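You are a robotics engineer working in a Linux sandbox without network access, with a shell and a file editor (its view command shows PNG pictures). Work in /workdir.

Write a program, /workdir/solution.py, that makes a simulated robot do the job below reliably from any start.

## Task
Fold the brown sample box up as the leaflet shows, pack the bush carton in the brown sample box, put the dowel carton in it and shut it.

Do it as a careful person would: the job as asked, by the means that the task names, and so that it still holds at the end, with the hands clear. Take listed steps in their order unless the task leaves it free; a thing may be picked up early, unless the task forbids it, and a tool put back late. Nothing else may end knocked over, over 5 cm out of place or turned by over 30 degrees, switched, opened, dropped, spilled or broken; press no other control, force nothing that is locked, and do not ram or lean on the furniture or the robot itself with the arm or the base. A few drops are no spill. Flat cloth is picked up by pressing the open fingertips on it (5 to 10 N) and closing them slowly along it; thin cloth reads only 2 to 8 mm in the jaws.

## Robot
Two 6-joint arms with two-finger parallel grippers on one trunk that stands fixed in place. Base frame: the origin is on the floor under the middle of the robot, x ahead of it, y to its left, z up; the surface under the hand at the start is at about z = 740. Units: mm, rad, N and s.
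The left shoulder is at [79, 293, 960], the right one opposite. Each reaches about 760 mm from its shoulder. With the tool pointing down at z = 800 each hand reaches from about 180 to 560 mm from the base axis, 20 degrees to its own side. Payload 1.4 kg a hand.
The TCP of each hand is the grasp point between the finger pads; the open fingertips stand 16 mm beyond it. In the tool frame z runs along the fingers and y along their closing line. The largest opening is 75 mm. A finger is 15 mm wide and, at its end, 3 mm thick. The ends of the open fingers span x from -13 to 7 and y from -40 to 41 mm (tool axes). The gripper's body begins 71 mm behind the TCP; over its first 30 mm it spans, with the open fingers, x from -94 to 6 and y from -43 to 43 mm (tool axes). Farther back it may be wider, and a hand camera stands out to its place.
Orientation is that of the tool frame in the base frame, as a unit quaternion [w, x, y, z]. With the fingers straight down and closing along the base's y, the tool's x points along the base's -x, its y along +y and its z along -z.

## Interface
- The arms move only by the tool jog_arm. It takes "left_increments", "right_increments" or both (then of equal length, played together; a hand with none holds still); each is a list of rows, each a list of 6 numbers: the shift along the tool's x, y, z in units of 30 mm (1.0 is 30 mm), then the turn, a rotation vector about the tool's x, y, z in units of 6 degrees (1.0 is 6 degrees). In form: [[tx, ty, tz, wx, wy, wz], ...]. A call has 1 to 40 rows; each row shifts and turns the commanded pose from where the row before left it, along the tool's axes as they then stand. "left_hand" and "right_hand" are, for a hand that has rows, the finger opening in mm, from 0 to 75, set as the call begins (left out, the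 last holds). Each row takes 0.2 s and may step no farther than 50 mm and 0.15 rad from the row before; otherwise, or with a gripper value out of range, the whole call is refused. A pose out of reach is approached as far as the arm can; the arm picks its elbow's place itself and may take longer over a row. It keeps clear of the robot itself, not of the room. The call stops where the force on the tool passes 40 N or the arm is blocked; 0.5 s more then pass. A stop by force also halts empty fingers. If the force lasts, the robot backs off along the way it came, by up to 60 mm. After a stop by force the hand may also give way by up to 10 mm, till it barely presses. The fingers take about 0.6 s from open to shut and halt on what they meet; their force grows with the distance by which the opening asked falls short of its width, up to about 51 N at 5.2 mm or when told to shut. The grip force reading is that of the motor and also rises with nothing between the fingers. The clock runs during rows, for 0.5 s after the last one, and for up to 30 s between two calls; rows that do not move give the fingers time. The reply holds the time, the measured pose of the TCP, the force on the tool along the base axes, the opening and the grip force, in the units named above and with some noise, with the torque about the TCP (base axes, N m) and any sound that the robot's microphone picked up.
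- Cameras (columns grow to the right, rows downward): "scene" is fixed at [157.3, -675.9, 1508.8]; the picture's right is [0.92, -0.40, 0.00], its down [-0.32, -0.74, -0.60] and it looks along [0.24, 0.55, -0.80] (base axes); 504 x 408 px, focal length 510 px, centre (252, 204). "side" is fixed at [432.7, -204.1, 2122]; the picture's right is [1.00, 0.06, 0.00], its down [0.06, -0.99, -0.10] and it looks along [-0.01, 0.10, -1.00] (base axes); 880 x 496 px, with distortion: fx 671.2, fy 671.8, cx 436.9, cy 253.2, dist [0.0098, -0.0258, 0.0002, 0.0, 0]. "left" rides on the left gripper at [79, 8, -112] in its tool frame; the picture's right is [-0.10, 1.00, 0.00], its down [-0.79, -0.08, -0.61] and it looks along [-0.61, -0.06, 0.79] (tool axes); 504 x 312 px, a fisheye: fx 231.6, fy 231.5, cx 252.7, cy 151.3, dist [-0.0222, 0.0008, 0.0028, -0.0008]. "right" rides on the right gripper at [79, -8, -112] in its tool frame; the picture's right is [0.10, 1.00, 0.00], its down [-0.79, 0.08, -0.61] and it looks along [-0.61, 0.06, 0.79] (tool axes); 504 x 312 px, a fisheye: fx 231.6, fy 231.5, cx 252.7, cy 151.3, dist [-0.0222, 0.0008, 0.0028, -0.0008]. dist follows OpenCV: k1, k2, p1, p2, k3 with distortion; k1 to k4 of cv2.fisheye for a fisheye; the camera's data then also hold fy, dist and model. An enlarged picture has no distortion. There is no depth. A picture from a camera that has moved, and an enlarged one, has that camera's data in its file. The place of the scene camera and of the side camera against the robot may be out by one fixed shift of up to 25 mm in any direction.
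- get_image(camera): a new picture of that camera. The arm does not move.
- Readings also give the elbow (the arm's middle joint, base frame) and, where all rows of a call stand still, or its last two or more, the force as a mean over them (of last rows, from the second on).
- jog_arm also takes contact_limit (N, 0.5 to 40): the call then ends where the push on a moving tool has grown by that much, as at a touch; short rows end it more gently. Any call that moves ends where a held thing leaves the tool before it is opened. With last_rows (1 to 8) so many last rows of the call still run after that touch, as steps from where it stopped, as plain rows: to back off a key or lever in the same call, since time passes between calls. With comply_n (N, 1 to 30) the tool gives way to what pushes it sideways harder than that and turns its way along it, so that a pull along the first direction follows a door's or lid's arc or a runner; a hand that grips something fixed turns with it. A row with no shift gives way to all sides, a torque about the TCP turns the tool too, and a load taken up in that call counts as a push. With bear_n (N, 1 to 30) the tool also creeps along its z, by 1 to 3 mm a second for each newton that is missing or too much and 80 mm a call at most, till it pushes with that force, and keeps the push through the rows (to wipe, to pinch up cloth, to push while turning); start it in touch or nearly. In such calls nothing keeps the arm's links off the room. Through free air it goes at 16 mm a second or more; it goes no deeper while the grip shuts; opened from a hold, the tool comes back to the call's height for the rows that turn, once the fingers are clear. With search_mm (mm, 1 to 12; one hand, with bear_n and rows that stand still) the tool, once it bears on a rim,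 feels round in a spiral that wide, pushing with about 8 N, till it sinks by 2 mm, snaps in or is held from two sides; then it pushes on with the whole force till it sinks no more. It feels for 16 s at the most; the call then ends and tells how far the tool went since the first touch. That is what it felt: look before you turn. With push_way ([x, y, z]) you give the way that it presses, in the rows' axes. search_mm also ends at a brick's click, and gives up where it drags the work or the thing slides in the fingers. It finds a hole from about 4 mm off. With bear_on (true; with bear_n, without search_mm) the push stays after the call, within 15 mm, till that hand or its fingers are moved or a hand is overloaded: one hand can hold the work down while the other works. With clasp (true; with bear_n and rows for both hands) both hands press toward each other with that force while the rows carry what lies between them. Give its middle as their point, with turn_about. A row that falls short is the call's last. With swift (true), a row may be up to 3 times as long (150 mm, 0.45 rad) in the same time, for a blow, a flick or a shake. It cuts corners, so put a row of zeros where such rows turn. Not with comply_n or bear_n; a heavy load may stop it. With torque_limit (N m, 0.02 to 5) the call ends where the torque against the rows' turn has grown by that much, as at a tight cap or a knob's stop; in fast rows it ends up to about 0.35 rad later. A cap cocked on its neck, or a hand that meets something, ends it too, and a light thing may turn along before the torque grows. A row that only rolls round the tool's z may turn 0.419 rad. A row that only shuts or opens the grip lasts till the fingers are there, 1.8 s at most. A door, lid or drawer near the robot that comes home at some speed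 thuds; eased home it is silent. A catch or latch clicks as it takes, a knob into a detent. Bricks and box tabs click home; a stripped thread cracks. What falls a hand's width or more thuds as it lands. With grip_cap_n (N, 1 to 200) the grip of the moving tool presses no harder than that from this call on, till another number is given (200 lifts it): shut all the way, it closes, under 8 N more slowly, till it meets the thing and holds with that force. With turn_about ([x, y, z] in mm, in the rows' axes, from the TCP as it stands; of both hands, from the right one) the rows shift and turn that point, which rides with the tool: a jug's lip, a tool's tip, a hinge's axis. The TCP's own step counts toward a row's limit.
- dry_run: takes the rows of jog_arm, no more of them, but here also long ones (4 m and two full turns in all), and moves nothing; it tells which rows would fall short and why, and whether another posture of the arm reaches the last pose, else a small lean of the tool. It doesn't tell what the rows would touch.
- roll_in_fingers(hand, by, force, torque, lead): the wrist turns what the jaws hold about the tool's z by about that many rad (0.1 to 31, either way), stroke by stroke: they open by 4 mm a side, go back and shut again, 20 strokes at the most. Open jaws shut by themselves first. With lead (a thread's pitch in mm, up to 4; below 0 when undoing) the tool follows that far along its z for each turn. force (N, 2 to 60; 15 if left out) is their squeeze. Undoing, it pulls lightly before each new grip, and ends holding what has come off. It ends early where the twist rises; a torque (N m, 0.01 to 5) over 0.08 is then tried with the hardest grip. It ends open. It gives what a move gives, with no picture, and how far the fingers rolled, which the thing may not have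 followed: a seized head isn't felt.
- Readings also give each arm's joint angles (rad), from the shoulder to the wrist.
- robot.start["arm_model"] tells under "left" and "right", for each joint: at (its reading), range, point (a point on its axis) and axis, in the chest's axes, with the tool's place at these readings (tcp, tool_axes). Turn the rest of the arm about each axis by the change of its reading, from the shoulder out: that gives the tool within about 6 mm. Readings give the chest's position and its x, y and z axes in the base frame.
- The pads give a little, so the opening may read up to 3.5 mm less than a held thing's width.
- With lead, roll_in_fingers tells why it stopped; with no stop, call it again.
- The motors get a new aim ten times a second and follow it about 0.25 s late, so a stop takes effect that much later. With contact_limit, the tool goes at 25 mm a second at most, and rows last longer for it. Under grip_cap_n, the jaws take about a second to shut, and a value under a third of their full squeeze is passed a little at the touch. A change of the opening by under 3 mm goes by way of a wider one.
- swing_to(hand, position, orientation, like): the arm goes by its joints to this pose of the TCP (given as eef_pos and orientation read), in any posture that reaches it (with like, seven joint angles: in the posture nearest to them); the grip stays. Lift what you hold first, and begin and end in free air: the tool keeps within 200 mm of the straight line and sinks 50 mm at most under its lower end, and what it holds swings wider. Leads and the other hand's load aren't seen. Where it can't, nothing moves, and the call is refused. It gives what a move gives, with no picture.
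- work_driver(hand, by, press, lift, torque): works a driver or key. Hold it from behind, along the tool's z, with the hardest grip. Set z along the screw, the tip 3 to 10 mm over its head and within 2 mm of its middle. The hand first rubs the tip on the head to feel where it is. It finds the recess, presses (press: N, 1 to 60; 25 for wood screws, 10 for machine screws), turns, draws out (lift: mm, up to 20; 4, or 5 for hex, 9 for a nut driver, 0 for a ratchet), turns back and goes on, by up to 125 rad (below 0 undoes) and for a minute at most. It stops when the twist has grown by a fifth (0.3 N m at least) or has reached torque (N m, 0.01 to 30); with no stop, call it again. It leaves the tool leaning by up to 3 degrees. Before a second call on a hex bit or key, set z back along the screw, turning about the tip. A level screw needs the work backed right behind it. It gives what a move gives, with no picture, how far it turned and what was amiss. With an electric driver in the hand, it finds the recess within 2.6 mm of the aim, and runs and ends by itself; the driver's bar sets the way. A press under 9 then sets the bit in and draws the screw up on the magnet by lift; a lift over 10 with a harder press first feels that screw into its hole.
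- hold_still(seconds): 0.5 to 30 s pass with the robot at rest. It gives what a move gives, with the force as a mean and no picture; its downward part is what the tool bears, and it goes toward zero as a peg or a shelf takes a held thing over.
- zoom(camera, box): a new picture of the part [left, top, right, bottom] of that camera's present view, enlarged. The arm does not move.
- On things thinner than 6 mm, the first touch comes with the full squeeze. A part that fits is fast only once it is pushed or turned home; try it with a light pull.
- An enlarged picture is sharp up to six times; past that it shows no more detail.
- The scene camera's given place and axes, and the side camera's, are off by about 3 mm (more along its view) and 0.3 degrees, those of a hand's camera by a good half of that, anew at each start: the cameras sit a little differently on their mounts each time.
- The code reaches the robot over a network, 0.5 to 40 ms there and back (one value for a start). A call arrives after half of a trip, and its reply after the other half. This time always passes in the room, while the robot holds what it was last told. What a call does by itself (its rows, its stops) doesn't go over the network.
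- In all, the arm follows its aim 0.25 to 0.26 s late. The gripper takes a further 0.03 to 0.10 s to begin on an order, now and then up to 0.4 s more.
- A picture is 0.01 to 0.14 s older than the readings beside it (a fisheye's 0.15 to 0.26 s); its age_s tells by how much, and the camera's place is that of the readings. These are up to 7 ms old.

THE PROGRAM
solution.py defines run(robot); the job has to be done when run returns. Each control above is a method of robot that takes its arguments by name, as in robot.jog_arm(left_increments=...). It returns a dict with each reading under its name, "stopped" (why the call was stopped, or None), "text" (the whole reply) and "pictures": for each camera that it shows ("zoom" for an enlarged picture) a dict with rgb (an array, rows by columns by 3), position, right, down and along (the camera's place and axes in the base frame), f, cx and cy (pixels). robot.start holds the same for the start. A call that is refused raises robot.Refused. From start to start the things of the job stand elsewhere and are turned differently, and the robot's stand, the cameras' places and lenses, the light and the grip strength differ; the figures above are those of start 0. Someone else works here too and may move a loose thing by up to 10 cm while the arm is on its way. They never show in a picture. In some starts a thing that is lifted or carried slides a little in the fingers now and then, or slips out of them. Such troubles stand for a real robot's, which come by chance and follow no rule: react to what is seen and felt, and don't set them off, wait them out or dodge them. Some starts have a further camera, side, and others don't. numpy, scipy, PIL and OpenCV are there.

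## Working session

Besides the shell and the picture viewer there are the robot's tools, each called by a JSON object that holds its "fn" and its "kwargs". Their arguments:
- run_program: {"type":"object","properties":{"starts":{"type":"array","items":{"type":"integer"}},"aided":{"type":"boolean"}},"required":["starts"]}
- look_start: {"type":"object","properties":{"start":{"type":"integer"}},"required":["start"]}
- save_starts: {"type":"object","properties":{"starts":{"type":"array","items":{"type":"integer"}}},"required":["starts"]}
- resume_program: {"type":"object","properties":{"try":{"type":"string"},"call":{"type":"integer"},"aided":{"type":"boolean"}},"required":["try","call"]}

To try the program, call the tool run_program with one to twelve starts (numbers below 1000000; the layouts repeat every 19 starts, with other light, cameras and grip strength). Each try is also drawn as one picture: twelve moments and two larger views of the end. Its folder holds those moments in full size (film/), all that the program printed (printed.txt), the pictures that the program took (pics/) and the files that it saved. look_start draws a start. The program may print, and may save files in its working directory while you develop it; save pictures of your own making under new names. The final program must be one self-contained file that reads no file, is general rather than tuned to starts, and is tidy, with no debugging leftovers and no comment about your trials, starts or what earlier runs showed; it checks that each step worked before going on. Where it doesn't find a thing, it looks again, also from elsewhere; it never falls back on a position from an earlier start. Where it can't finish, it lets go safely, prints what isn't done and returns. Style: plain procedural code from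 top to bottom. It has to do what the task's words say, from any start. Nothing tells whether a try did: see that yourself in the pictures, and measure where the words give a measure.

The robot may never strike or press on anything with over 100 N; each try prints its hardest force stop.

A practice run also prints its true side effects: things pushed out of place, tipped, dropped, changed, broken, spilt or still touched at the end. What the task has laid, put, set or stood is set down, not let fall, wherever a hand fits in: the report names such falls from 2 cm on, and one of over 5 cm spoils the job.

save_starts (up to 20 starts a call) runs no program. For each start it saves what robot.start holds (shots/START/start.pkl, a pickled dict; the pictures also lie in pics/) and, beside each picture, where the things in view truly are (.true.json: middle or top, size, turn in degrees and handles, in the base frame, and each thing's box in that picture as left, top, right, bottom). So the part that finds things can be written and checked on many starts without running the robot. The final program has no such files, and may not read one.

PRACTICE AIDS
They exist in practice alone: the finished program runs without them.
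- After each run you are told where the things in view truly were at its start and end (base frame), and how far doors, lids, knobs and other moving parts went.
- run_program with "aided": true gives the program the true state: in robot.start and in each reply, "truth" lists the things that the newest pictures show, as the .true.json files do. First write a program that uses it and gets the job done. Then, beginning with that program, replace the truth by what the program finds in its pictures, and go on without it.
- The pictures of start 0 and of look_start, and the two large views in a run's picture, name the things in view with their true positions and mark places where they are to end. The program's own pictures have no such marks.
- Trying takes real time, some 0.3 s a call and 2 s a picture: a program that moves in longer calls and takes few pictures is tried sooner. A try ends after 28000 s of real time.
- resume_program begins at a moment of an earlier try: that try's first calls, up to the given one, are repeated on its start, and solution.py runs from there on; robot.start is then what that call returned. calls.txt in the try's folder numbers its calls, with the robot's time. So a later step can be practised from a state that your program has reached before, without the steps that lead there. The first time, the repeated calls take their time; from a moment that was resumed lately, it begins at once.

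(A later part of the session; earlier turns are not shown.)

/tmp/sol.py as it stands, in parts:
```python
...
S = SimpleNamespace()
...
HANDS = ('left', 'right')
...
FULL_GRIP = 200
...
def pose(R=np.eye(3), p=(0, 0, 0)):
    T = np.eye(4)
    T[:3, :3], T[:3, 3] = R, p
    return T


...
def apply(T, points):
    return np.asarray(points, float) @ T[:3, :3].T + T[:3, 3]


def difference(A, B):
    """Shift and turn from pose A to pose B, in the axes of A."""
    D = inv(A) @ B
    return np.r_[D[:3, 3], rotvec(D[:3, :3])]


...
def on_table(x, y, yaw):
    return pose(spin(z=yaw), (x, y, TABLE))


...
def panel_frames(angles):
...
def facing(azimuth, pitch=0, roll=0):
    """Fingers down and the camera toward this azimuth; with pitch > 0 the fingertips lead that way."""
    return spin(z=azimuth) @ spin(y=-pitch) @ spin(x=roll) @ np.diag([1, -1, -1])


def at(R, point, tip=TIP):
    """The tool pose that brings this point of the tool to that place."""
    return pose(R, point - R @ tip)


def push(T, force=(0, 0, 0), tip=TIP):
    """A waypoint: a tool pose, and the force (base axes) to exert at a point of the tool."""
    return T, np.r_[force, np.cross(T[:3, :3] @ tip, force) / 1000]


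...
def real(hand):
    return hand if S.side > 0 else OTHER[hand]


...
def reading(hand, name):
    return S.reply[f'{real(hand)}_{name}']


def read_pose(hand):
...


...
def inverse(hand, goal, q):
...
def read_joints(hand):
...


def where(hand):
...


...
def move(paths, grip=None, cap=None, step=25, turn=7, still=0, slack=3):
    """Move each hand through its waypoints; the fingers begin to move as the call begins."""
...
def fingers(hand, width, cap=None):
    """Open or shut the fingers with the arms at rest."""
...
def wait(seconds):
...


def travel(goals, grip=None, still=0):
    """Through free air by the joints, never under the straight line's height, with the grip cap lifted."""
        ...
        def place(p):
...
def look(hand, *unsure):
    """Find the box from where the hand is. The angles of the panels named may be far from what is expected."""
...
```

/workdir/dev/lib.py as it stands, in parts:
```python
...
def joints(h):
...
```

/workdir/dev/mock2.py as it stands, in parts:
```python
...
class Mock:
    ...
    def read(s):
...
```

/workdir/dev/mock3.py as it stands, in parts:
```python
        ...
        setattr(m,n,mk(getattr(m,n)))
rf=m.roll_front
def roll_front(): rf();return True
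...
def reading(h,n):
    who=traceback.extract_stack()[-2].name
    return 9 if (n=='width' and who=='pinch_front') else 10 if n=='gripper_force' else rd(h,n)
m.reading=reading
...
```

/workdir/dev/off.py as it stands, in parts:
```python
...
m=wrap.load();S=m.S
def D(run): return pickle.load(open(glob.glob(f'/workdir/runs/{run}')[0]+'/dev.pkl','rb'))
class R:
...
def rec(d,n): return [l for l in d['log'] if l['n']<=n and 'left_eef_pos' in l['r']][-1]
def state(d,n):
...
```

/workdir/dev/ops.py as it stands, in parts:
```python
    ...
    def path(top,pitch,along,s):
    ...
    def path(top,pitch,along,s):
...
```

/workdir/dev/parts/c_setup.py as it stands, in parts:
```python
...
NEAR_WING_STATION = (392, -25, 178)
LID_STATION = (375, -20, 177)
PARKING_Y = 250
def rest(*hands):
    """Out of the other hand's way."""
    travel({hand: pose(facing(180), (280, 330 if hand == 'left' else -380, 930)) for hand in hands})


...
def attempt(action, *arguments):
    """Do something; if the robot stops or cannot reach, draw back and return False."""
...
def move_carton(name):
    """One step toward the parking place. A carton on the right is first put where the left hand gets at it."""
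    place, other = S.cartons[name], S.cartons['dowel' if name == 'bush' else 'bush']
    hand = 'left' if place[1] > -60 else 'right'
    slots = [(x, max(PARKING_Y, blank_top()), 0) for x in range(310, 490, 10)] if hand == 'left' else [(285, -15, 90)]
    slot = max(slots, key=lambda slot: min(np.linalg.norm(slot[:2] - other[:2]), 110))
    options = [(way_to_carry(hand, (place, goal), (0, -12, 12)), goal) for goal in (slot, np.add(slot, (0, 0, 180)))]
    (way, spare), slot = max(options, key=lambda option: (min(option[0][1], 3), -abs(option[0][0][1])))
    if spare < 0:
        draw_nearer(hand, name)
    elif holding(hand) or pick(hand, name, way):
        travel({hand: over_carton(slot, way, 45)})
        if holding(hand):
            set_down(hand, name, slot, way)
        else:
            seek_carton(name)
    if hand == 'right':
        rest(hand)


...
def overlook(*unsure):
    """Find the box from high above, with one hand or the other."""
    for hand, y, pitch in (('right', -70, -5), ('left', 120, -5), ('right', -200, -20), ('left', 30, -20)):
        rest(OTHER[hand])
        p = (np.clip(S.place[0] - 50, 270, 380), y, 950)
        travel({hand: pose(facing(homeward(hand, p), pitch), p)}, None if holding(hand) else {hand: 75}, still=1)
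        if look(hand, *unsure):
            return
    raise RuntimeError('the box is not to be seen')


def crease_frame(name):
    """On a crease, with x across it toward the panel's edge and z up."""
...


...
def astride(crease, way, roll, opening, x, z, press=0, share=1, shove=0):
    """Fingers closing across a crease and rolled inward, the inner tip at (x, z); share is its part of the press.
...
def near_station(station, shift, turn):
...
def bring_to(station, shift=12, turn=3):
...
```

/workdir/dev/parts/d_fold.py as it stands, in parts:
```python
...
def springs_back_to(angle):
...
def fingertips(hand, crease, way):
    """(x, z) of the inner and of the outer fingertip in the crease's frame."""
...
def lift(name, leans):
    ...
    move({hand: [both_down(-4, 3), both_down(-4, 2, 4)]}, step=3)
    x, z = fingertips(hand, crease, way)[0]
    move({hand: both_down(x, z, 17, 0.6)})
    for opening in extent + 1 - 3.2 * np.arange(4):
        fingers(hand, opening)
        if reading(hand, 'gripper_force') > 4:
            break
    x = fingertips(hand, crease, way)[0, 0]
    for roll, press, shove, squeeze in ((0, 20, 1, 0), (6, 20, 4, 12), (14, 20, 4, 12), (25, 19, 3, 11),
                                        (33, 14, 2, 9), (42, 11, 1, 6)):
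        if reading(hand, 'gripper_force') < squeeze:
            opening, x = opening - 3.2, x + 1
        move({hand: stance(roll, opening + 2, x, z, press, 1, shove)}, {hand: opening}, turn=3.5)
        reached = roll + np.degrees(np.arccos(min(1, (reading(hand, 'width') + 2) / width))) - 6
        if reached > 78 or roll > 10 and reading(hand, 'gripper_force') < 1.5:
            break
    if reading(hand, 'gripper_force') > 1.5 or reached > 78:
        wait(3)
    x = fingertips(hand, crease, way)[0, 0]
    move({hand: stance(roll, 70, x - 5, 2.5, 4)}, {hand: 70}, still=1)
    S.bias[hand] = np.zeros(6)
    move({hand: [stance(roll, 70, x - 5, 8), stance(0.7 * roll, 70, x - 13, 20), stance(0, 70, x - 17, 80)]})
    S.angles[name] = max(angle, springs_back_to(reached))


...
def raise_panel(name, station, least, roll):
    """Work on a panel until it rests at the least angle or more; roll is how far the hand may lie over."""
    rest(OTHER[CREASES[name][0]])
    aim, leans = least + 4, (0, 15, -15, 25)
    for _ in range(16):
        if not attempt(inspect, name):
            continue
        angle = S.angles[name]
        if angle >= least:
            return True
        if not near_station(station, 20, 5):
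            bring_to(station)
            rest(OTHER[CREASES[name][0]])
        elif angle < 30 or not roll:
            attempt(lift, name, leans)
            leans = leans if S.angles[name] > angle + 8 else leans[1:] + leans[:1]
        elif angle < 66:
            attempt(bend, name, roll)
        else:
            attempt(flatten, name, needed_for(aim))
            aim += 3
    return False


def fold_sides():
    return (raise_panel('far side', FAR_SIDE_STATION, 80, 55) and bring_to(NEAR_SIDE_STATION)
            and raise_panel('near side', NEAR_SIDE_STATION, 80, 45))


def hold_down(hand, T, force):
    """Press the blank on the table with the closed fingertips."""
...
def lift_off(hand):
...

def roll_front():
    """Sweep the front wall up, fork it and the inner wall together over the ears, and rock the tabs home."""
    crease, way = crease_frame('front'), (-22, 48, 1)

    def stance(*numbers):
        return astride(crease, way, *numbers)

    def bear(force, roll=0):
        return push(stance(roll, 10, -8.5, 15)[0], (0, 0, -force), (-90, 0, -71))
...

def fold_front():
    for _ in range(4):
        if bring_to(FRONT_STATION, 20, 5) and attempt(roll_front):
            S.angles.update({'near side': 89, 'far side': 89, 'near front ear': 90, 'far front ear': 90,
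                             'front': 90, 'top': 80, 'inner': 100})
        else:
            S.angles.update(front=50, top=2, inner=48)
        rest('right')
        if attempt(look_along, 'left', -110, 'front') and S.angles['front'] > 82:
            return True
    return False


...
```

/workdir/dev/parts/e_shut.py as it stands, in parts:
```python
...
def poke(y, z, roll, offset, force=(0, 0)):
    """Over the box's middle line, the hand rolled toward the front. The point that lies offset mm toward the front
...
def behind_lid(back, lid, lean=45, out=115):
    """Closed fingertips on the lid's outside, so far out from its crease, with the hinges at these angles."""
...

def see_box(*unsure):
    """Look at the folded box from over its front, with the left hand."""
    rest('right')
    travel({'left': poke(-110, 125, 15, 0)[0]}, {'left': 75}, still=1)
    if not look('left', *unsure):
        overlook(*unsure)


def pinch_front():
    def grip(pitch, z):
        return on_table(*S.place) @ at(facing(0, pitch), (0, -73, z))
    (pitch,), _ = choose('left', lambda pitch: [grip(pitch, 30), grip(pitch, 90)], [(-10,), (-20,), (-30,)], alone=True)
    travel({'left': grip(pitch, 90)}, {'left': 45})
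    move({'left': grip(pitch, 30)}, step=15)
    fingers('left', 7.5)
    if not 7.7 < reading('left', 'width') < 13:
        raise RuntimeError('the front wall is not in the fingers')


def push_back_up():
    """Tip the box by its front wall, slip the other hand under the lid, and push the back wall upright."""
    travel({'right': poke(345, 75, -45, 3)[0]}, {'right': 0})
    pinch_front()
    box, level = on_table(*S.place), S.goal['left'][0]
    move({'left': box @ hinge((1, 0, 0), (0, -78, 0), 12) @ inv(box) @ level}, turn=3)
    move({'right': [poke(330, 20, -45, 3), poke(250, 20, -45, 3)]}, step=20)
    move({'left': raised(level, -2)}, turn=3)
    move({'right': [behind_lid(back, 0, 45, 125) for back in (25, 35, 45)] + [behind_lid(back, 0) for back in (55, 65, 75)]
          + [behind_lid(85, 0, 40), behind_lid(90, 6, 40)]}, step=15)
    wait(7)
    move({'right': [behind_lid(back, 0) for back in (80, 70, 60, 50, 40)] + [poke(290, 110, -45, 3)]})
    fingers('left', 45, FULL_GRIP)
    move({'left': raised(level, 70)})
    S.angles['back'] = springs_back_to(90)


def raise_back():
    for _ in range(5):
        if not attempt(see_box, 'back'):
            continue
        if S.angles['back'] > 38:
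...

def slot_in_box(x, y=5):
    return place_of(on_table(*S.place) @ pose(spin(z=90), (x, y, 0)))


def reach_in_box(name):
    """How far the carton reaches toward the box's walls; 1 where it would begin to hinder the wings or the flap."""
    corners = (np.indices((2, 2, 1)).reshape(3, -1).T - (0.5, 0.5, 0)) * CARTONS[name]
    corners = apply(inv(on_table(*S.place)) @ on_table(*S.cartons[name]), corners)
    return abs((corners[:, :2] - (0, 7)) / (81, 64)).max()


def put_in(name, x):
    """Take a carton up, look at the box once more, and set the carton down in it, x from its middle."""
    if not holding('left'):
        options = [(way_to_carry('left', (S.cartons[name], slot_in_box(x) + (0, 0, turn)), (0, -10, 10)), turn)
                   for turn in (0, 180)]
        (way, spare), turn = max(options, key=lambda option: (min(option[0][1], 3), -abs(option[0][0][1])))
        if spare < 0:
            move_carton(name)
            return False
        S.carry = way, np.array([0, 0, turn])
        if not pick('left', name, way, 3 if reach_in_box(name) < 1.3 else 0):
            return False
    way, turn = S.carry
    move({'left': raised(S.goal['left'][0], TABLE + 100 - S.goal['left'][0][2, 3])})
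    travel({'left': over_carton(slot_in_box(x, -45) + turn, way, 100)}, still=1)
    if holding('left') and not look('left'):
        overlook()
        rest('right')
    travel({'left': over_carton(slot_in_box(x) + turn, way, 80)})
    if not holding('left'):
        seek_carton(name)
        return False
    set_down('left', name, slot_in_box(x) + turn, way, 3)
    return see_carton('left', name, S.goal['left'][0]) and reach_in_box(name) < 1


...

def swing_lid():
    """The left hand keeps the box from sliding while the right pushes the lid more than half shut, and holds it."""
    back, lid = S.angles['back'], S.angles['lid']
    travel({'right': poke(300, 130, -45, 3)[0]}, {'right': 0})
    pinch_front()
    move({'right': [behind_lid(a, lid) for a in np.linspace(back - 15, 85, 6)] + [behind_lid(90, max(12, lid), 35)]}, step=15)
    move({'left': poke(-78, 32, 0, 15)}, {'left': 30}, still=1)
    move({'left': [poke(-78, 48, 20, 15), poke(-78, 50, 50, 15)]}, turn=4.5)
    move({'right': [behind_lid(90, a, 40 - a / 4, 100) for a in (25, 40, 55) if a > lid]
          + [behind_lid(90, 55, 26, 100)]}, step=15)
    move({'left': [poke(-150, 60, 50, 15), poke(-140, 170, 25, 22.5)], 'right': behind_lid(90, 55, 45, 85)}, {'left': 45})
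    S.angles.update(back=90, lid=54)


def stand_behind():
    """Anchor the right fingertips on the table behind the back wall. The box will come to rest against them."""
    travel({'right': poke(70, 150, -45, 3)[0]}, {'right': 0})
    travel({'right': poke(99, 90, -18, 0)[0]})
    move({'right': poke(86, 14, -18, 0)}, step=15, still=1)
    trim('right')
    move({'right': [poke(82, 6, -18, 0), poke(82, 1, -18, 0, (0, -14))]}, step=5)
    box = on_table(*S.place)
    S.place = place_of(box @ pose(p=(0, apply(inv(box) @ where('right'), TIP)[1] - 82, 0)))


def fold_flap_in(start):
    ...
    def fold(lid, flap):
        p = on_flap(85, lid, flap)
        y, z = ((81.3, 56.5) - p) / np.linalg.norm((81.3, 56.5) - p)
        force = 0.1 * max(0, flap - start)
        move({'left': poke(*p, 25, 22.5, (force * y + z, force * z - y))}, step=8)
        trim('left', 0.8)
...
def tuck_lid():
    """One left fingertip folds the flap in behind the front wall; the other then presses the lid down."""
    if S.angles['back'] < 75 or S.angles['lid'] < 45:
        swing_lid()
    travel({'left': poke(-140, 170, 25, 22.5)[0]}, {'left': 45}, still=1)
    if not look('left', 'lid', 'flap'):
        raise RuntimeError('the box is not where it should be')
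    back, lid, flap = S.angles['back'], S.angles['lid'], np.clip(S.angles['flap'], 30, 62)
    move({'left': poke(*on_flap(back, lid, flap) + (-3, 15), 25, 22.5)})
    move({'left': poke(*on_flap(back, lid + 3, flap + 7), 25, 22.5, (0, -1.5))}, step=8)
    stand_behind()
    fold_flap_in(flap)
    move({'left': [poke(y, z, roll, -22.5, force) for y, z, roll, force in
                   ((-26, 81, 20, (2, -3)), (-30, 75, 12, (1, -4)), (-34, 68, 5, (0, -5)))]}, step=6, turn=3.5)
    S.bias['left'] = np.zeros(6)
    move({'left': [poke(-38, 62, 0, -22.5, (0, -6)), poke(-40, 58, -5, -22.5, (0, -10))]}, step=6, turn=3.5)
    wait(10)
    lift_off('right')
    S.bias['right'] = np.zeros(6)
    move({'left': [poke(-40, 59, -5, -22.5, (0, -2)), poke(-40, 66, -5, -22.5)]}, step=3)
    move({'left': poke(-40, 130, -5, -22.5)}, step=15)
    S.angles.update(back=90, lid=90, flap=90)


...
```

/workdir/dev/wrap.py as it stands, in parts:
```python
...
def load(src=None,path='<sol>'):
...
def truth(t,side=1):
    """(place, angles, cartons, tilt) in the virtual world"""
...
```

```bash
cd /workdir/dev; python3 tr.py 070_start10 434 449 | cut -c1-170; python3 tr.py 070_start12 362 375 | cut -c1-170; python3 - <<'E'
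import wrap,pickle
for s in (10,11,12,15):
    d=pickle.load(open(f'/workdir/runs/070_start{s}/dev.pkl','rb'))
    out=[]
    for line in open(f'/workdir/runs/070_start{s}/notes.txt'):
        import re
        for k,a,b in re.findall(r'(fside|nside|inne|fwing|nwing) (-?\d+)/(-?\d+)',line): out.append((k,a,b))
    last=None;txt=''
    for k,a,b in out:
        txt+=(f' | {k}' if k!=last else '')+f' {a}/{b}';last=k
    print(s,txt[:700])
E
```

```text
434 lift r [-72 219  82][-142  219   83] w70 G0 F7  [374 -27 176]  
435 travel r [-94 219  92][-169  220   93] w75 G0 F2    
437 travel r [-83 220  75][-137  220   74] w54 G0 F4    
438 lift r [-83 220  10][-136  220    7] w54 G0 F1    
439 lift r [-83 221   2][-137  221    0] w54 G0 F4    
440 lift r [-82 221  -1][-136  221   -4] w54 G0 F15    
441 fingers r [-89 222  -2][-135  222   -4] w46 G3 F15    
442 fingers r [-90 221  -1][-132  221   -4] w42 G2 F15    
443 fingers r [-91 222  -1][-132  222   -3] w41 G14 F16    
444 lift r [-90 221  -2][-131  221   -2] w41 G14 F18 fwing:24   
445 lift r [-85 221  -3][-126  221    0] w41 G14 F18 fwing:30   
446 lift r [-83 221  -4][-123  220    4] w41 G14 F20 fwing:38   
447 lift r [-97 217   6][-133  217   23] w39 G3 F3 fwing:51 [383 -25 177]  stopped in row 4 (right hand): the arm was blocked (hand on 
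448 fingers r [-90 218   2][-144  217   29] w60 G0 F4 fwing:23 [380 -25 176]  
449 retreat r [-55 220  95][-110  220  118] w60 G0 F5    
362 travel r [-96 221  92][-171  220   92] w75 G0 F2  [363 -24 177]  
364 travel r [-84 220  73][-141  220   73] w56 G0 F3    
365 lift r [-83 220  12][-140  220    9] w56 G0 F1    
366 lift r [-84 220   1][-140  220   -1] w56 G0 F6    
367 lift r [-85 222  -1][-141  222   -4] w56 G0 F17    
368 fingers r [-91 221  -1][-139  221   -4] w48 G2 F16    
369 fingers r [-91 221  -2][-137  220   -4] w46 G5 F15    
370 lift r [-91 220  -2][-137  220   -2] w46 G5 F19 fwing:3   
371 lift r [-86 220  -3][-131  220    0] w45 G13 F19 fwing:8   
372 lift r [-85 220  -4][-128  219    5] w44 G12 F19 fwing:16   
373 lift r [-99 217   6][-137  217   24] w42 G0 F2 fwing:7   stopped in row 4 (right hand): the arm was blocked (hand on 
374 fingers r [-92 218   3][-146  218   28] w60 G0 F3    
375 retreat r [-59 220  97][-115  220  120] w60 G0 F2    
10  | fside 2/0 11/11 26/28 41/41 84/83 | nside 6/0 20/19 33/33 47/47 47/47 78/77 81/80 | inne 0/0 16/16 29/29 40/40 | nside 81/65 | fside 84/78 84/78 84/78 84/78 | fwing -1/0 18/21 20/23 37/37 89/88 | nwing -2/1 25/22 39/38 47/45 80/79 80/79 83/83 90/89
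11  | fside 2/0 19/20 34/35 84/84 | nside 1/0 11/11 26/27 39/39 80/78 82/81 | inne -0/0 15/16 27/27 39/39 | nside 82/65 | fside 84/77 84/77 | fwing -1/0 19/21 36/36 91/89 | nwing -6/0 18/21 35/37 79/78 91/91 | inne 100/105 100/105 100/104 100/104
12  | fside 3/0 10/10 26/27 38/39 84/83 | nside 3/0 20/20 32/34 77/78 83/82 | inne 1/0 15/15 27/26 36/37 | fwing 1/0 5/7 24/25 39/39 89/87 | nwing -5/0 19/21 35/36 49/50 48/50 78/77 77/77 77/77 84/83 84/83 85/86 86/86 94/94
15  | fside 0/0 18/20 34/36 85/84 | nside 2/0 11/10 26/26 38/39 75/75 76/75 82/80 | inne 1/0 15/15 27/27 38/38 | fwing -1/1 20/22 33/32 91/89 | nwing -4/0 9/12 29/30 45/45 79/78 90/89
```

```bash
cd /workdir/dev; cat > /tmp/blk.py <<'E'
import sys;sys.path.insert(0,'/workdir/dev')
from off import *
res=[]
for run in sorted(glob.glob('/workdir/runs/069*/dev.pkl')+glob.glob('/workdir/runs/07*/dev.pkl')):
    d=pickle.load(open(run,'rb'))
    for l in d['log']:
        if l['name']!='jog_arm' or l['n'] not in d['hist']: continue
        state(d,l['n'])
        for h in m.HANDS:
            if m.real(h)+'_increments' not in l['args']: continue
            if 'blocked' in (l['r']['stopped'] or ''):
                state(d,l['n']-1);dd=m.difference(m.read_pose(h),S.command[h]);dq=m.inverse(h,S.command[h],S.joints[h])[0]-m.read_joints(h)
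                print('before blocked',run[14:25],l['n'],round(np.linalg.norm(dd[:3])),round(np.degrees(np.linalg.norm(dd[3:]))),np.degrees(dq).round(),l['args']);continue
            dd=m.difference(m.read_pose(h),S.command[h])
            if np.linalg.norm(dd[:3])>35: res.append((round(np.linalg.norm(dd[:3])),round(np.degrees(np.linalg.norm(dd[3:]))),run[14:25],l['n'],l['stack'][-4],np.degrees(m.inverse(h,S.command[h],S.joints[h])[0]-m.read_joints(h)).round()))
for r in sorted(res,key=lambda r:-r[0])[:10]: print(r)
E
python3 /tmp/blk.py; python3 tr.py 070_start12 555 600 | cut -c1-140
```

```text
555 fingers r [ 92 -25  30] w2 G22 F1  [397 -21 183]  
556 carry r [ 93 -30  31] w2 G22 F2  [395 -25 178]  
557 fingers r [ 71 -29  31][116 -33  30] w45 G0 F1    
558 carry r [ 70 -23  86][115 -23  85] w45 G0 F1    
559 travel l [ 124 -313  174][ 127 -388  174] w75 G0 F1    
560 travel r [ 23  74 190][ 73  18 189] w75 G0 F2    
562 travel l [ 126 -310  174][ 129 -385  174] w75 G0 F1    
563 travel r [ 17 220  91][ 92 220  91] w75 G0 F1    
565 travel r [ 44 220  82][119 220  89] w75 G0 F4    
566 flatten r [ 40 219   1][113 218  13] w75 G0 F11    
567 flatten r [ 37 219   1][101 219  39] w74 G0 F11    
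568 flatten r [ 39 219   1][ 94 219  35] w65 G0 F10 nwing:88   
569 flatten r [ 41 219   1][ 87 219  30] w54 G0 F9 nwing:96   
570 flatten r [ 43 219   1][ 81 219  25] w45 G0 F11 nwing:105 [397 -23 180]  
571 flatten r [ 43 218   1][ 74 218  21] w36 G0 F9 nwing:113   
572 flatten r [ 44 218   1][ 69 218  17] w30 G0 F10 nwing:120   
573 flatten r [ 45 218   1][ 66 218  15] w25 G0 F13 nwing:127   
574 flatten r [ 46 218   1][ 63 218  13] w21 G1 F10 nwing:136   
575 flatten r [ 46 218   1][ 61 218  11] w17 G1 F10 nwing:144   
576 flatten r [ 62 220  14][ 71 219  21] w11 G1 F2 nwing:118 [398 -22 181]  stopped in row 1 (right hand): the held thing left the tool;
577 flatten l [ 126 -314  174][ 128 -389  174] w75 G0 F2 r [ 44 217   0][ 55 217   7] w13 G0 F14 nwing:124 [403 -19 184]  
578 flatten    
579 flatten r [ 44 217   1][ 64 217  14] w24 G0 F9 nwing:108   
580 flatten r [ 44 217   1][ 85 217  27] w48 G0 F11 nwing:86   
581 flatten r [ 44 217   1][107 216  41] w74 G0 F11    
582 flatten r [ 38 217  73][113 218  69] w75 G0 F2  [404 -21 184]  
583 travel r [  5 218  82][ 80 218  77] w75 G0 F1    
585 travel l [ 101 -323  174][  95 -398  174] w75 G0 F1    
586 travel r [ 70 -24  91][115 -24  90] w45 G0 F8    
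587 carry r [ 69 -27  32][114 -27  32] w45 G0 F1    
588 fingers r [ 90 -26  30] w2 G22 F1  [407 -21 184]  
589 carry r [100 -33  30] w2 G22 F5  [397 -25 178]  
590 fingers r [ 79 -30  30][123 -35  29] w45 G0 F2    
591 carry r [ 70 -24  85][115 -24  85] w45 G0 F4    
592 travel l [ 123 -313  174][ 126 -388  174] w75 G0 F2    
593 travel r [ 23  73 190][ 72  17 190] w75 G0 F1    
595 travel l [ 126 -311  174][ 129 -386  174] w75 G0 F3    
596 travel r [ 16 221  89][ 91 221  89] w75 G0 F2    
598 travel r [ 41 219  81][116 219  88] w75 G0 F3    
599 flatten r [ 39 217   1][113 217  13] w75 G0 F11    
600 flatten r [ 37 218   1][101 218  39] w74 G0 F13    Traceback (most recent call last):
  File "/tmp/blk.py", line 15, in <module>
    if np.linalg.norm(dd[:3])>35: res.append((round(np.linalg.norm(dd[:3])),round(np.degrees(np.linalg.norm(dd[3:]))),run[14:25],l['n'],l['stack'][-4],np.degrees(m.inverse(h,S.command[h],S.joints[h])[0]-m.read_joints(h)).round()))
                                                                                                                                        ~~~~~~~~~~^^^^
IndexError: list index out of range
```

```bash
cd /workdir/dev; sed -i "s/l\['stack'\]\[-4\]/l['stack'][-3:][0]/" /tmp/blk.py; python3 /tmp/blk.py; python3 tr.py 070_start10 329 392 | cut -c1-160
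```

```text
before blocked 070_start10 447 118 22 [ 0.  5.  5. 12.  4. -2.] {'right_increments': 4, 'right_hand': 39.4006069875435}
before blocked 070_start12 373 117 21 [ 0.  5.  5. 10.  4. -2.] {'right_increments': 4, 'right_hand': 41.783968197845326}
(131, 24, '070_start10', 429, 'lift', array([ 1.,  5.,  5., 13.,  3., -3.]))
(127, 24, '070_start12', 405, 'lift', array([ 0.,  5.,  5., 13., -1., -2.]))
(125, 24, '070_start10', 462, 'lift', array([ 0.,  5.,  4., 13., -1., -3.]))
(125, 24, '070_start12', 388, 'lift', array([ 0.,  5.,  4., 13., -1., -3.]))
(121, 23, '069_start6/', 102, 'lift', array([ 1.,  5.,  4., 13.,  5., -2.]))
(121, 22, '070_start10', 428, 'lift', array([ 1.,  6.,  5., 11.,  4., -2.]))
(120, 22, '070_start11', 408, 'lift', array([ 0.,  6.,  4., 11.,  4., -2.]))
(119, 22, '069_start3/', 116, 'lift', array([ 0.,  5.,  5., 11.,  4., -2.]))
(119, 22, '070_start11', 391, 'lift', array([ 0.,  6.,  4., 11.,  3., -2.]))
(118, 22, '070_start10', 446, 'lift', array([ 0.,  5.,  5., 12.,  4., -2.]))
329 travel l [  55 -217   76] w0 G39 F4  [377 -27 177]  
330 travel r [ 1 47 70] w0 G42 F4    
331 hold_down r [ 6 49  2] w0 G43 F18    
332 roll_front l [ 59 -72  86] w0 G38 F10 fron:52 top:11 inne:81   
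333 roll_front l [ 57 -66  83][  58 -124   68] w60 G0 F5 nside:78 fside:81 fron:37 top:4 inne:55   
334 roll_front l [ 57 -73  87][  58 -118   46] w60 G1 F8 fron:46 top:2 inne:47   
335 roll_front l [ 57 -67  90][ 58 -97  59] w43 G1 F10 fside:79 nfear:84 ffear:85 fron:70 top:-2 inne:25   
336 roll_front l [ 59 -45  62][ 59 -88  63] w42 G0 F11 nside:76 nfear:86 ffear:86 fron:77 top:5 inne:58   
337 roll_front l [ 59 -67  45][  58 -110   49] w43 G3 F11 nfear:80 ffear:80 fron:51 top:10 inne:86   
338 roll_front l [  60 -124   30] w2 G57 F13 nside:64 nfear:64 fron:8 top:13 inne:82   
339 roll_front l [ 61 -66  24][  59 -125   32] w60 G2 F8 nside:63 nfear:105 ffear:127 inne:86   
340 roll_front l [ 60 -41  90][ 60 -99  77] w60 G1 F5 nside:64 fside:78 nfear:80 ffear:80 fron:55 top:9 inne:58   
341 lift_off r [ 2 44 68] w0 G43 F2 fron:36 top:6 inne:49 [379 -54 179]  
342 travel r [ 70 356 172] w0 G43 F1    
343 travel l [  38 -110  103][ -37 -111  102] w74 G0 F2 fron:30 inne:46 [382 -57 178]  
345 travel l [ 109 -348  174][ 111 -423  174] w74 G0 F4    
346 travel r [ 74 -27  94][119 -27  88] w45 G0 F1    
347 carry r [ 75 -28  37][119 -28  31] w45 G0 F1 nside:57 [402 -63 176]  
348 fingers r [ 88 -29  34] w2 G24 F2 nside:79 [395 -57 179]  
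349 carry r [108 -58  35] w2 G24 F2  [377 -32 177]  
350 fingers r [ 90 -59  36][134 -60  28] w45 G0 F3    
351 carry r [ 71 -24  91][115 -24  83] w45 G0 F4    
352 travel l [  98 -314  174][ 101 -388  174] w74 G0 F2    
353 travel r [ 19  72 190][ 73  20 190] w75 G0 F1    
355 travel l [  55 -220   72] w0 G43 F3    
356 travel r [-2 43 76] w0 G38 F3    
357 hold_down r [ 6 50  1] w0 G39 F19    
358 roll_front l [ 56 -69  86] w0 G44 F9 nside:77 nfear:83 ffear:83 fron:67 top:10 inne:64   
359 roll_front l [ 55 -64  86][  56 -122   71] w60 G0 F6 nfear:81 ffear:81 fron:62 top:11 inne:74   
360 roll_front l [ 56 -62  85][  56 -104   43] w60 G0 F3 fron:64 inne:71   
361 roll_front l [ 56 -59  83][ 56 -88  51] w43 G0 F3 nside:76 nfear:85 ffear:85 fron:74 top:10 inne:64   
362 roll_front l [ 56 -34  68][ 57 -77  67] w43 G0 F7 nfear:101 ffear:96 fron:92 inne:73   
363 roll_front l [ 55 -33  63][ 55 -76  61] w43 G0 F15 nside:78 inne:78   
364 roll_front l [ 54 -33  61][ 55 -76  60] w43 G0 F17 inne:80   
365 roll_front l [ 54 -33  59][ 55 -76  58] w43 G0 F20 top:11   
366 roll_front l [ 54 -33  57][ 55 -76  55] w43 G0 F24 nside:80 fside:79 inne:83   
367 roll_front l [ 56 -66  63] w0 G42 F19 nfear:92 ffear:92 top:14 inne:70   
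368 roll_front l [ 59 -52  63][  59 -111   64] w60 G0 F18 nfear:128 ffear:123 fron:96 top:18   
369 roll_front l [ 61 -34  93][ 61 -92  78] w60 G0 F8 nfear:88 ffear:88 fron:85 top:8 inne:59   
370 lift_off r [ 1 47 70] w0 G39 F3    
371 travel r [ 73 358 173] w0 G39 F2  [377 -33 177]  
372 travel l [  39 -110  104][ -36 -110  103] w75 G0 F3 nfear:80 ffear:80 fron:53 top:6 inne:47 [374 -43 179]  
374 travel l [  96 -334  176][  97 -409  176] w75 G0 F4    
375 travel r [ 74 -23  94][119 -24  87] w45 G0 F5    
376 carry r [ 73 -29  37][117 -30  29] w45 G0 F3 fron:47   
377 fingers r [ 91 -26  31] w2 G25 F2 fron:45 [382 -44 179]  
378 carry r [101 -46  32] w2 G24 F2  [374 -28 177]  
379 fingers r [ 81 -45  34][126 -47  27] w45 G0 F2    
380 carry r [ 73 -23  89][118 -23  82] w45 G0 F4    
381 travel l [  98 -313  175][ 101 -388  175] w75 G0 F1    
382 travel r [ 18  72 191][ 71  20 191] w75 G0 F4    
384 travel l [  57 -218   75] w0 G38 F7    
385 travel r [-2 44 76] w0 G43 F2    
386 hold_down r [ 6 50  1] w0 G44 F16    
387 roll_front l [ 55 -67  86] w0 G39 F4 nside:78 fside:78 nfear:86 ffear:86 fron:78 inne:51   
388 roll_front l [ 56 -61  86][  56 -119   71] w60 G0 F2 nfear:84 ffear:84 fron:70 top:10 inne:69   
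389 roll_front l [ 56 -61  86][  56 -103   44] w60 G0 F3 fron:72 inne:63   
390 roll_front l [ 56 -55  83][ 56 -84  51] w43 G0 F3 nfear:86 ffear:86 fron:79 inne:61   
391 roll_front l [ 56 -36  66][ 57 -79  65] w43 G0 F7 nfear:94 ffear:92 fron:91 inne:78   
392 roll_front l [ 55 -35  61][ 55 -78  60] w43 G0 F13 inne:83   
```

```bash
cd /workdir/dev; cat > /tmp/rf.py <<'E'
import sys;sys.path.insert(0,'/workdir/dev')
from off import *
for run in sys.argv[1:]:
    d=D(run);k=0
    for l in d['log']:
        if 'roll_front' not in l['stack']: k=0;continue
        k+=1
        if k<4 or k>12 : continue
        state(d,l['n']);p,a,_,_=wrap.truth(l['r']['truth'],S.side)
        if k==4: print(run,l['n'],'place err',(S.place-p).round(1),'before',{kk:wrap.truth(rec(d,l['n']-1)['r']['truth'],S.side)[1].get(kk) for kk in ('inner','near front ear','far front ear','near side','far side')})
        w=m.reading('left','width');tp=m.apply(m.inv(m.on_table(*p))@m.where('left'),[(0,-w/2,16),(0,w/2,16)]).round().astype(int)
        if a.get('top',0)>50: continue
        print('  ',tp[0][1:],tp[1][1:],f"w{w:.0f} F{np.linalg.norm(m.reading('left','force')):.0f}",' '.join(f"{a.get(n,np.nan):.0f}" for n in ('front','top','inner','near front ear','near side')))
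E
python3 /tmp/rf.py 070_start10 070_start11 070_start12 070_start15
```

```text
070_start10 332 place err [-2.   0.3 -0.3] before {'inner': 39.6, 'near front ear': 79.8, 'far front ear': 80.4, 'near side': 80.0, 'far side': 82.8}
   [-73  86] [-73  86] w0 F10 52 11 81 80 80
   [-66  83] [-125   68] w60 F5 37 4 55 80 78
   [-74  87] [-119   46] w60 F8 46 2 47 80 78
   [-67  90] [-97  59] w43 F10 70 -2 25 84 77
   [-46  62] [-88  63] w42 F11 77 5 58 86 76
   [-68  45] [-110   49] w43 F11 51 10 86 80 76
   [-126   30] [-128   30] w2 F13 8 13 82 64 64
   [-68  24] [-127   32] w60 F8 9 14 86 105 63
   [-43  90] [-101   77] w60 F5 55 9 58 80 64
070_start10 358 place err [-1.2  3.3 -0.5] before {'inner': 46.4, 'near front ear': 79.6, 'far front ear': 80.1, 'near side': 78.9, 'far side': 77.6}
   [-72  86] [-72  86] w0 F9 67 10 64 83 77
   [-68  86] [-126   71] w60 F6 62 11 74 81 77
   [-66  85] [-108   43] w60 F3 64 12 71 82 76
   [-63  83] [-92  51] w43 F3 74 10 64 85 76
   [-38  68] [-81  67] w43 F7 92 11 73 101 77
   [-37  63] [-80  61] w43 F15 92 11 78 101 78
   [-37  61] [-80  60] w43 F17 92 11 80 101 78
   [-38  59] [-80  58] w43 F20 92 11 81 102 79
   [-37  57] [-80  55] w43 F24 92 12 83 102 80
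070_start10 387 place err [-1.4  3.9 -0.4] before {'inner': 46.9, 'near front ear': 79.8, 'far front ear': 80.3, 'near side': 80.0, 'far side': 78.2}
   [-71  86] [-71  86] w0 F4 78 7 51 86 78
   [-65  86] [-123   71] w60 F2 70 10 69 84 78
   [-65  86] [-107   44] w60 F3 72 10 63 84 77
   [-60  83] [-89  51] w43 F3 79 9 61 86 77
   [-40  66] [-83  65] w43 F7 91 11 78 94 78
   [-39  61] [-82  60] w43 F13 91 11 83 94 78
   [-40  57] [-83  56] w43 F17 91 11 88 94 79
   [-41  53] [-84  52] w43 F19 91 11 93 93 80
   [-42  49] [-85  48] w43 F23 91 13 98 92 81
070_start11 323 place err [-0.8 -5.  -0. ] before {'inner': 39.3, 'near front ear': 80.9, 'far front ear': 80.4, 'near side': 81.2, 'far side': 82.7}
   [-66  86] [-66  86] w0 F9 58 10 75 82 80
   [-61  82] [-120   67] w60 F2 40 4 52 81 79
   [-67  88] [-112   48] w60 F8 52 2 42 81 79
   [-57  91] [-87  60] w43 F8 78 -3 19 86 78
   [-36  62] [-79  63] w43 F7 83 4 53 88 78
   [-56  50] [-99  54] w44 F13 61 10 74 81 78
   [-74  31] [-118   38] w44 F12 38 10 100 74 78
   [-123   30] [-126   30] w2 F14 12 6 86 65 66
   [-64  24] [-123   31] w59 F7 13 9 97 105 66
070_start11 350 place err [ 0.4 -1.6 -0.3] before {'inner': 51.2, 'near front ear': 80.6, 'far front ear': 80.0, 'near side': 80.0, 'far side': 77.1}
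   [-67  86] [-67  86] w0 F4 71 4 66 84 78
   [-61  85] [-119   70] w60 F2 60 6 84 81 78
   [-60  86] [-103   44] w60 F3 62 6 78 82 78
   [-56  82] [-86  50] w43 F4 78 3 66 86 77
   [-35  65] [-78  64] w43 F10 92 6 81 96 77
   [-35  61] [-78  60] w43 F13 92 6 85 95 78
   [-35  58] [-78  57] w43 F17 91 7 87 95 79
   [-35  55] [-79  54] w43 F20 91 7 91 95 79
   [-36  51] [-79  51] w43 F22 91 8 96 94 80
070_start12 334 place err [-1.9 -1.4 -0.1] before {'inner': 36.6, 'near front ear': 80.5, 'far front ear': 80.8, 'near side': 82.6, 'far side': 82.4}
   [-69  88] [-69  88] w0 F4 67 10 65 84 81
   [-60  89] [-118   73] w60 F2 69 10 70 85 80
   [-59  90] [-101   47] w60 F4 74 9 63 86 80
   [-54  86] [-83  54] w43 F2 86 6 52 89 80
   [-39  62] [-82  62] w43 F7 92 12 83 97 80
   [-39  58] [-82  58] w43 F13 92 12 86 97 80
   [-40  55] [-83  55] w43 F17 91 11 90 96 80
   [-41  52] [-84  53] w43 F19 91 10 95 95 81
   [-41  40] [-85  40] w43 F17 90 13 112 91 83
070_start15 365 place err [ 1.  -2.3 -0.1] before {'inner': 38.2, 'near front ear': 79.5, 'far front ear': 80.6, 'near side': 80.9, 'far side': 83.4}
   [-69  87] [-69  87] w0 F4 61 10 71 82 79
   [-59  89] [-117   73] w60 F3 66 10 72 83 78
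   [-59  89] [-101   46] w60 F3 68 9 68 84 78
   [-54  85] [-84  53] w43 F7 82 6 57 88 77
   [-37  65] [-80  65] w43 F8 91 9 80 92 78
   [-38  59] [-80  58] w43 F13 91 9 88 92 79
   [-38  54] [-81  54] w43 F16 91 10 94 91 80
   [-39  50] [-82  50] w43 F18 91 11 99 91 80
   [-40  46] [-83  47] w43 F22 91 13 102 91 81
```

```bash
cd /workdir/dev; python3 - <<'E'
p='parts/d_fold.py';s=open(p).read()
s=s.replace("(25, 19, 3, 11),","(25, 17.5, 3, 11),")
s=s.replace("""        if reached > 78 or roll > 10 and reading(hand, 'gripper_force') < 1.5:
            break
    if reading(hand, 'gripper_force') > 1.5 or reached > 78:
        wait(3)
""","""        slipped = angle < 15 and roll > 10 and reading(hand, 'gripper_force') < 1.5
        if slipped or reached > 78:
            break
    if not slipped:
        wait(3)
""")
s=s.replace("for _ in range(16):\n        if not attempt(inspect","for _ in range(24):\n        if not attempt(inspect")
s=s.replace("FAR_SIDE_STATION, 80, 55)","FAR_SIDE_STATION, 85, 55)").replace("NEAR_SIDE_STATION, 80, 45)","NEAR_SIDE_STATION, 85, 45)")
a=s.index('def roll_front');b=s.index('def fold_front')
s=s[:a]+'''FRONT_WAY = (-22, 48, 1)


def at_front(*numbers):
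    return astride(crease_frame('front'), FRONT_WAY, *numbers)


def cage_front():
    """Sweep the front wall up, then fork it and fold the inner wall down over the ears. False if it got away."""
    move({'left': [at_front(roll, 0, x, z, 0, 1, shove) for roll, x, z, shove in
                   ((-35, 135, 6, 0), (-35, 95, 6, 0), (-35, 80, 35, 0), (-35, 50, 68, 1), (-35, 28, 63, 2),
                    (-30, 12, 60, 3), (-30, 3, 57, 3))]}, step=12)
    wait(6)
    move({'left': [at_front(-20, 0, 0, 73, 0, 1, 1), at_front(-15, 0, -14, 80)]}, step=10)
    move({'left': at_front(-15, 60, -14, 80)}, {'left': 60}, step=10, still=1)
    move({'left': at_front(-45, 60, -17, 80)}, turn=5)
    move({'left': at_front(-48, 43, -26, 76)}, {'left': 43}, step=4)
    move({'left': [at_front(-np.degrees(r), 43, 2 - 43 * np.cos(r), 42 + 43 * np.sin(r))
                   for r in np.radians((36, 24, 12, 0))]}, turn=4)
    for press in (4, 8, 12, 16):
        move({'left': at_front(0, 43, -40, 24, press)}, step=8, still=1)
        x, z = fingertips('left', crease_frame('front'), FRONT_WAY)[0]
        if x > -26 or z < 43:
            break
    return x < -26 and z < 55


def lock_front():
    """Squeeze the two walls together, and rock the tabs into their slots with the gripper's body on the wall."""
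    def bear(force, roll=0):
        return push(at_front(roll, 10, -8.5, 15)[0], (0, 0, -force), (-90, 0, -71))
    for opening in (33, 30, 27, 27, 27):
        move({'left': at_front(0, 10, -8.5, 13, 4)}, {'left': 0}, step=8, still=4)
        if not 12 < reading('left', 'width') < 32:
            break
        move({'left': at_front(0, opening, 3 - opening, 12, 4)}, {'left': opening}, step=8, still=2)
    heard = ''
    for _ in range(3 if 6 < reading('left', 'width') < 12 else 0):
        move({'left': bear(0)}, {'left': 7.5}, still=3)
        move({'left': bear(20)}, still=4)
        for roll in (4, -3, 6, -3, 0):
            move({'left': bear(20, roll)}, turn=3, still=2)
            heard += S.reply['text']
        move({'left': bear(20)}, {'left': 16}, still=4)
        heard += S.reply['text']
        move({'left': bear(0)})
        heard += S.reply['text']
        if heard.count('click') >= 2:
            return True
    return False


def roll_front():
    """Roll the front wall over the ears while the right hand holds the floor down. True if both tabs clicked."""
    travel({'left': at_front(-35, 0, 140, 70)[0]}, {'left': 0})
    hold_down('right', on_table(*S.place) @ at(facing(90, -42), (0, 45, 2)), 14)
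    caged = cage_front()
    locked = caged and lock_front()
    move({'left': at_front(0, 60, -45, 14 if caged else 60)}, {'left': 60}, still=2)
    move({'left': at_front(-15, 60, -45, 100)})
    lift_off('right')
    return locked


'''+s[b:]
open(p,'w').write(s)

p='parts/c_setup.py';s=open(p).read()
s=s.replace("LID_STATION = (375, -20, 177)","LID_STATION = (372, -8, 177)")
s=s.replace("""    travel({hand: pose(facing(180), (280, 330 if hand == 'left' else -380, 930)) for hand in hands})""",
"""    travel({hand: pose(facing(180), (280, 330, 930) if hand == 'left' else (280, -380, 990)) for hand in hands})""")
s=s.replace("p = (np.clip(S.place[0] - 50, 270, 380), y, 950)","p = (np.clip(S.place[0] - 50, 270, 380), y, 1000 if S.angles['back'] > 10 else 950)")
open(p,'w').write(s)

p='parts/e_shut.py';s=open(p).read()
a=s.index('def see_box');b=s.index('def slot_in_box')
s=s[:a]+'''def see_box(*unsure):
    """Look at the folded box from over its front, with the left hand."""
    rest('right')
    travel({'left': poke(-110, 125, 15, 0)[0]}, {'left': 75}, still=1)
    if not look('left', *unsure):
        overlook(*unsure)
        rest('right')


def lift_lid():
    """Hold the floor down, pinch the flap, and lift the lid by it till the back wall's crease has given way."""
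    start, flap = S.angles['back'], S.angles['flap']

    def pinch(back, out=22):
        frame = panel_frames({'back': back, 'flap': flap})['flap']
        return poke(*apply(frame, (0, 274.8 + out, 1.5))[1:], back + flap - 90, 0)
    travel({'right': pinch(start, 85)[0]}, {'right': 28})
    hold_down('left', poke(15, 2, 20, 0)[0], 14)
    move({'right': pinch(start)}, step=12)
    fingers('right', 0, 20)
    if reading('right', 'width') > 1:
        move({'right': [pinch(back) for back in np.linspace(start + 8, 50, 6)]}, step=15)
        wait(3)
        S.angles['back'] = springs_back_to(48)
        move({'right': [pinch(40), pinch(30), pinch(S.angles['back'])]}, step=15)
    fingers('right', 30, FULL_GRIP)
    move({'right': pinch(S.angles['back'], 85)})
    lift_off('left')


def push_back_up():
    """Hold the floor down, slip the other hand under the lid, and push the back wall upright."""
    travel({'right': poke(335, 110, -45, 3)[0]}, {'right': 0})
    hold_down('left', poke(-10, 2, 20, 0)[0], 14)
    move({'right': [poke(320, 30, -45, 3), poke(255, 25, -45, 3)]}, step=20)
    move({'right': [behind_lid(back, 0, 45, 125) for back in (25, 35, 45)] + [behind_lid(back, 0) for back in (55, 65, 75)]
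          + [behind_lid(85, 0, 40), behind_lid(90, 12, 35)]}, step=15)
    wait(7)
    move({'right': [behind_lid(back, 0) for back in (80, 70, 60, 50, 40)] + [poke(290, 110, -45, 3)]})
    lift_off('left')
    S.angles['back'] = springs_back_to(80)


def raise_back():
    for _ in range(8):
        if not attempt(see_box, 'back'):
            continue
        if S.angles['back'] > 33:
            return True
        if near_station(LID_STATION, 22, 6):
            attempt(push_back_up if S.angles['back'] > 13 else lift_lid)
        else:
            bring_to(LID_STATION)
    return False


'''+s[b:]
s=s.replace("def slot_in_box(x, y=5):","def slot_in_box(x, y=-2):")
s=s.replace("abs((corners[:, :2] - (0, 7)) / (81, 64)).max()","abs((corners[:, :2] - (0, 6)) / (81, 65)).max()")
s=s.replace("slot_in_box(x) + (0, 0, turn)), (0, -10, 10)), turn)","slot_in_box(x) + (0, 0, turn)), (0, -8, 8)), turn)")
s=s.replace("""        if spare < 0:
            move_carton(name)
            return False
""","""        if spare < 0:
            if near_station(LID_STATION, 10, 4):
                move_carton(name)
            else:
                bring_to(LID_STATION, 10, 4)
                rest('right')
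            return False
""")
a=s.index('def swing_lid');b=s.index('def stand_behind')
s=s[:a]+'''def swing_lid():
    """The left hand keeps the box from sliding while the right pushes the lid more than half shut, and holds it."""
    back, lid = S.angles['back'], S.angles['lid']
    travel({'right': poke(300, 130, -45, 3)[0], 'left': poke(-110, 70, 50, 0)[0]}, {hand: 0 for hand in HANDS})
    move({'left': [poke(-92, 50, 50, 0), poke(-80, 49, 50, 0)]}, step=10)
    move({'right': [behind_lid(a, lid) for a in np.linspace(back - 15, 85, 6)] + [behind_lid(90, max(12, lid), 35)]
          + [behind_lid(90, a, 40 - a / 4, 100) for a in (25, 40) if a > lid] + [behind_lid(90, 55, 26, 100)]}, step=15)
    move({'left': [poke(-150, 60, 50, 0), poke(-140, 170, 25, 22.5)], 'right': behind_lid(90, 55, 45, 85)})
    S.angles.update(back=90, lid=54)


'''+s[b:]
s=s.replace("force = 0.1 * max(0, flap - start)","force = 0.075 * max(0, flap - start)")
a=s.index("    move({'left': [poke(y, z, roll, -22.5, force)");
s=s[:a]+'''    move({'left': poke(-19, 78, 14, -22.5, (2, -3))}, step=5, turn=3.5)
    S.bias['left'] = np.zeros(6)
    move({'left': [poke(y, z, roll, -22.5, (0, -force)) for y, z, roll, force in
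                   ((-22, 70, 3, 3), (-25, 63, -6, 4), (-26, 57, -12, 6))]}, step=6, turn=3.5)
    wait(10)
    lift_off('right')
    S.bias['right'] = np.zeros(6)
    move({'left': [poke(-26, 58, -12, -22.5, (0, -2)), poke(-26, 66, -12, -22.5)]}, step=3)
    move({'left': poke(-26, 130, -12, -22.5)}, step=15)
    S.angles.update(back=90, lid=91, flap=88)


def press_lid():
    hold_down('left', poke(-45, 57, 0, 0)[0], 6)
    wait(8)
    lift_off('left')
    S.angles.update(back=90, lid=91)


def shut_box():
    for _ in range(9):
        if not attempt(see_box, 'lid', 'back', 'lid'):
            continue
        if S.angles['back'] > 80 and S.angles['lid'] > 85:
            return True
        if S.angles['back'] > 80 and S.angles['lid'] > 76:
            attempt(press_lid)
        elif near_station(LID_STATION, 45, 10):
            attempt(tuck_lid)
        else:
            bring_to(LID_STATION)
    return False
'''
open(p,'w').write(s)
E
python3 - <<'E'
p='/workdir/dev/mock3.py';s=open(p).read()
s=s.replace("""    return 9 if (n=='width' and who=='pinch_front')""","""    return 3 if (n=='width' and who=='lift_lid') else 9 if (n=='width' and who=='lock_front')""")
s=s.replace("rf=m.roll_front","m.cage_front=(lambda f:lambda:f() or True)(m.cage_front)\nrf=m.roll_front")
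open(p,'w').write(s)
E
python3 mock3.py 6 fold_front '(362,-25,177)' "{'near side':86,'far side':86,'inner':38}" 2>&1 | tail; python3 mock3.py 6 raise_back,pack_bush,pack_dowel,shut_box '(372,-8,177)' "{'near side':89,'far side':89,'front':90,'top':80,'inner':100,'back':0,'flap':38,'near wing':88,'far wing':88}" 2>&1 | tail -20;  python3 mock3.py 15 raise_back,pack_bush,pack_dowel,shut_box '(385,-25,177)' "{'near side':89,'far side':89,'front':90,'top':80,'inner':100,'back':0,'flap':48,'near wing':88,'far wing':88}" 2>&1 | tail -20
```

```text
6 fold_front True t 93 calls 45 [362. -25. 177.]
  TIGHT 135 -17 ('other',) ['shut_box', 'attempt', 'tuck_lid']
  TIGHT 137 -30 ('other',) ['attempt', 'tuck_lid', 'lift_off']
  TIGHT 138 -30 ('other',) ['shut_box', 'attempt', 'tuck_lid']
tuck_lid: the left hand cannot reach its goal
  TIGHT 140 -67 ('joint', 'left') ['shut_box', 'attempt', 'retreat']
  TIGHT 142 -17 ('other',) ['shut_box', 'attempt', 'retreat']
see_box: the left hand cannot reach its goal
  TIGHT 161 -14 ('other',) ['shut_box', 'attempt', 'tuck_lid']
  TIGHT 163 -26 ('other',) ['attempt', 'tuck_lid', 'lift_off']
  TIGHT 164 -26 ('other',) ['shut_box', 'attempt', 'tuck_lid']
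tuck_lid: the left hand cannot reach its goal
could not draw back: the left hand cannot reach its goal
  TIGHT 167 -21 ('other',) ['shut_box', 'attempt', 'retreat']
  TIGHT 196 -17 ('other',) ['shut_box', 'attempt', 'tuck_lid']
  TIGHT 198 -30 ('other',) ['attempt', 'tuck_lid', 'lift_off']
  TIGHT 199 -30 ('other',) ['shut_box', 'attempt', 'tuck_lid']
tuck_lid: the left hand cannot reach its goal
  TIGHT 201 -67 ('joint', 'left') ['shut_box', 'attempt', 'retreat']
  TIGHT 203 -17 ('other',) ['shut_box', 'attempt', 'retreat']
6 shut_box False t 368 calls 203 [371. -35. 177.]
  TIGHT 132 -30 ('other',) ['attempt', 'tuck_lid', 'lift_off']
  TIGHT 133 -30 ('other',) ['shut_box', 'attempt', 'tuck_lid']
tuck_lid: the right hand cannot reach its goal
  TIGHT 135 -67 ('joint', 'left') ['shut_box', 'attempt', 'retreat']
  TIGHT 137 -17 ('other',) ['shut_box', 'attempt', 'retreat']
see_box: the right hand cannot reach its goal
  TIGHT 156 -14 ('other',) ['shut_box', 'attempt', 'tuck_lid']
  TIGHT 158 -26 ('other',) ['attempt', 'tuck_lid', 'lift_off']
  TIGHT 159 -26 ('other',) ['shut_box', 'attempt', 'tuck_lid']
tuck_lid: the right hand cannot reach its goal
could not draw back: the right hand cannot reach its goal
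  TIGHT 162 -21 ('other',) ['shut_box', 'attempt', 'retreat']
  TIGHT 191 -17 ('other',) ['shut_box', 'attempt', 'tuck_lid']
  TIGHT 193 -30 ('other',) ['attempt', 'tuck_lid', 'lift_off']
  TIGHT 194 -30 ('other',) ['shut_box', 'attempt', 'tuck_lid']
tuck_lid: the right hand cannot reach its goal
  TIGHT 196 -67 ('joint', 'left') ['shut_box', 'attempt', 'retreat']
  TIGHT 198 -17 ('other',) ['shut_box', 'attempt', 'retreat']
see_box: the right hand cannot reach its goal
15 shut_box False t 354 calls 199 [371. -35. 177.]
```

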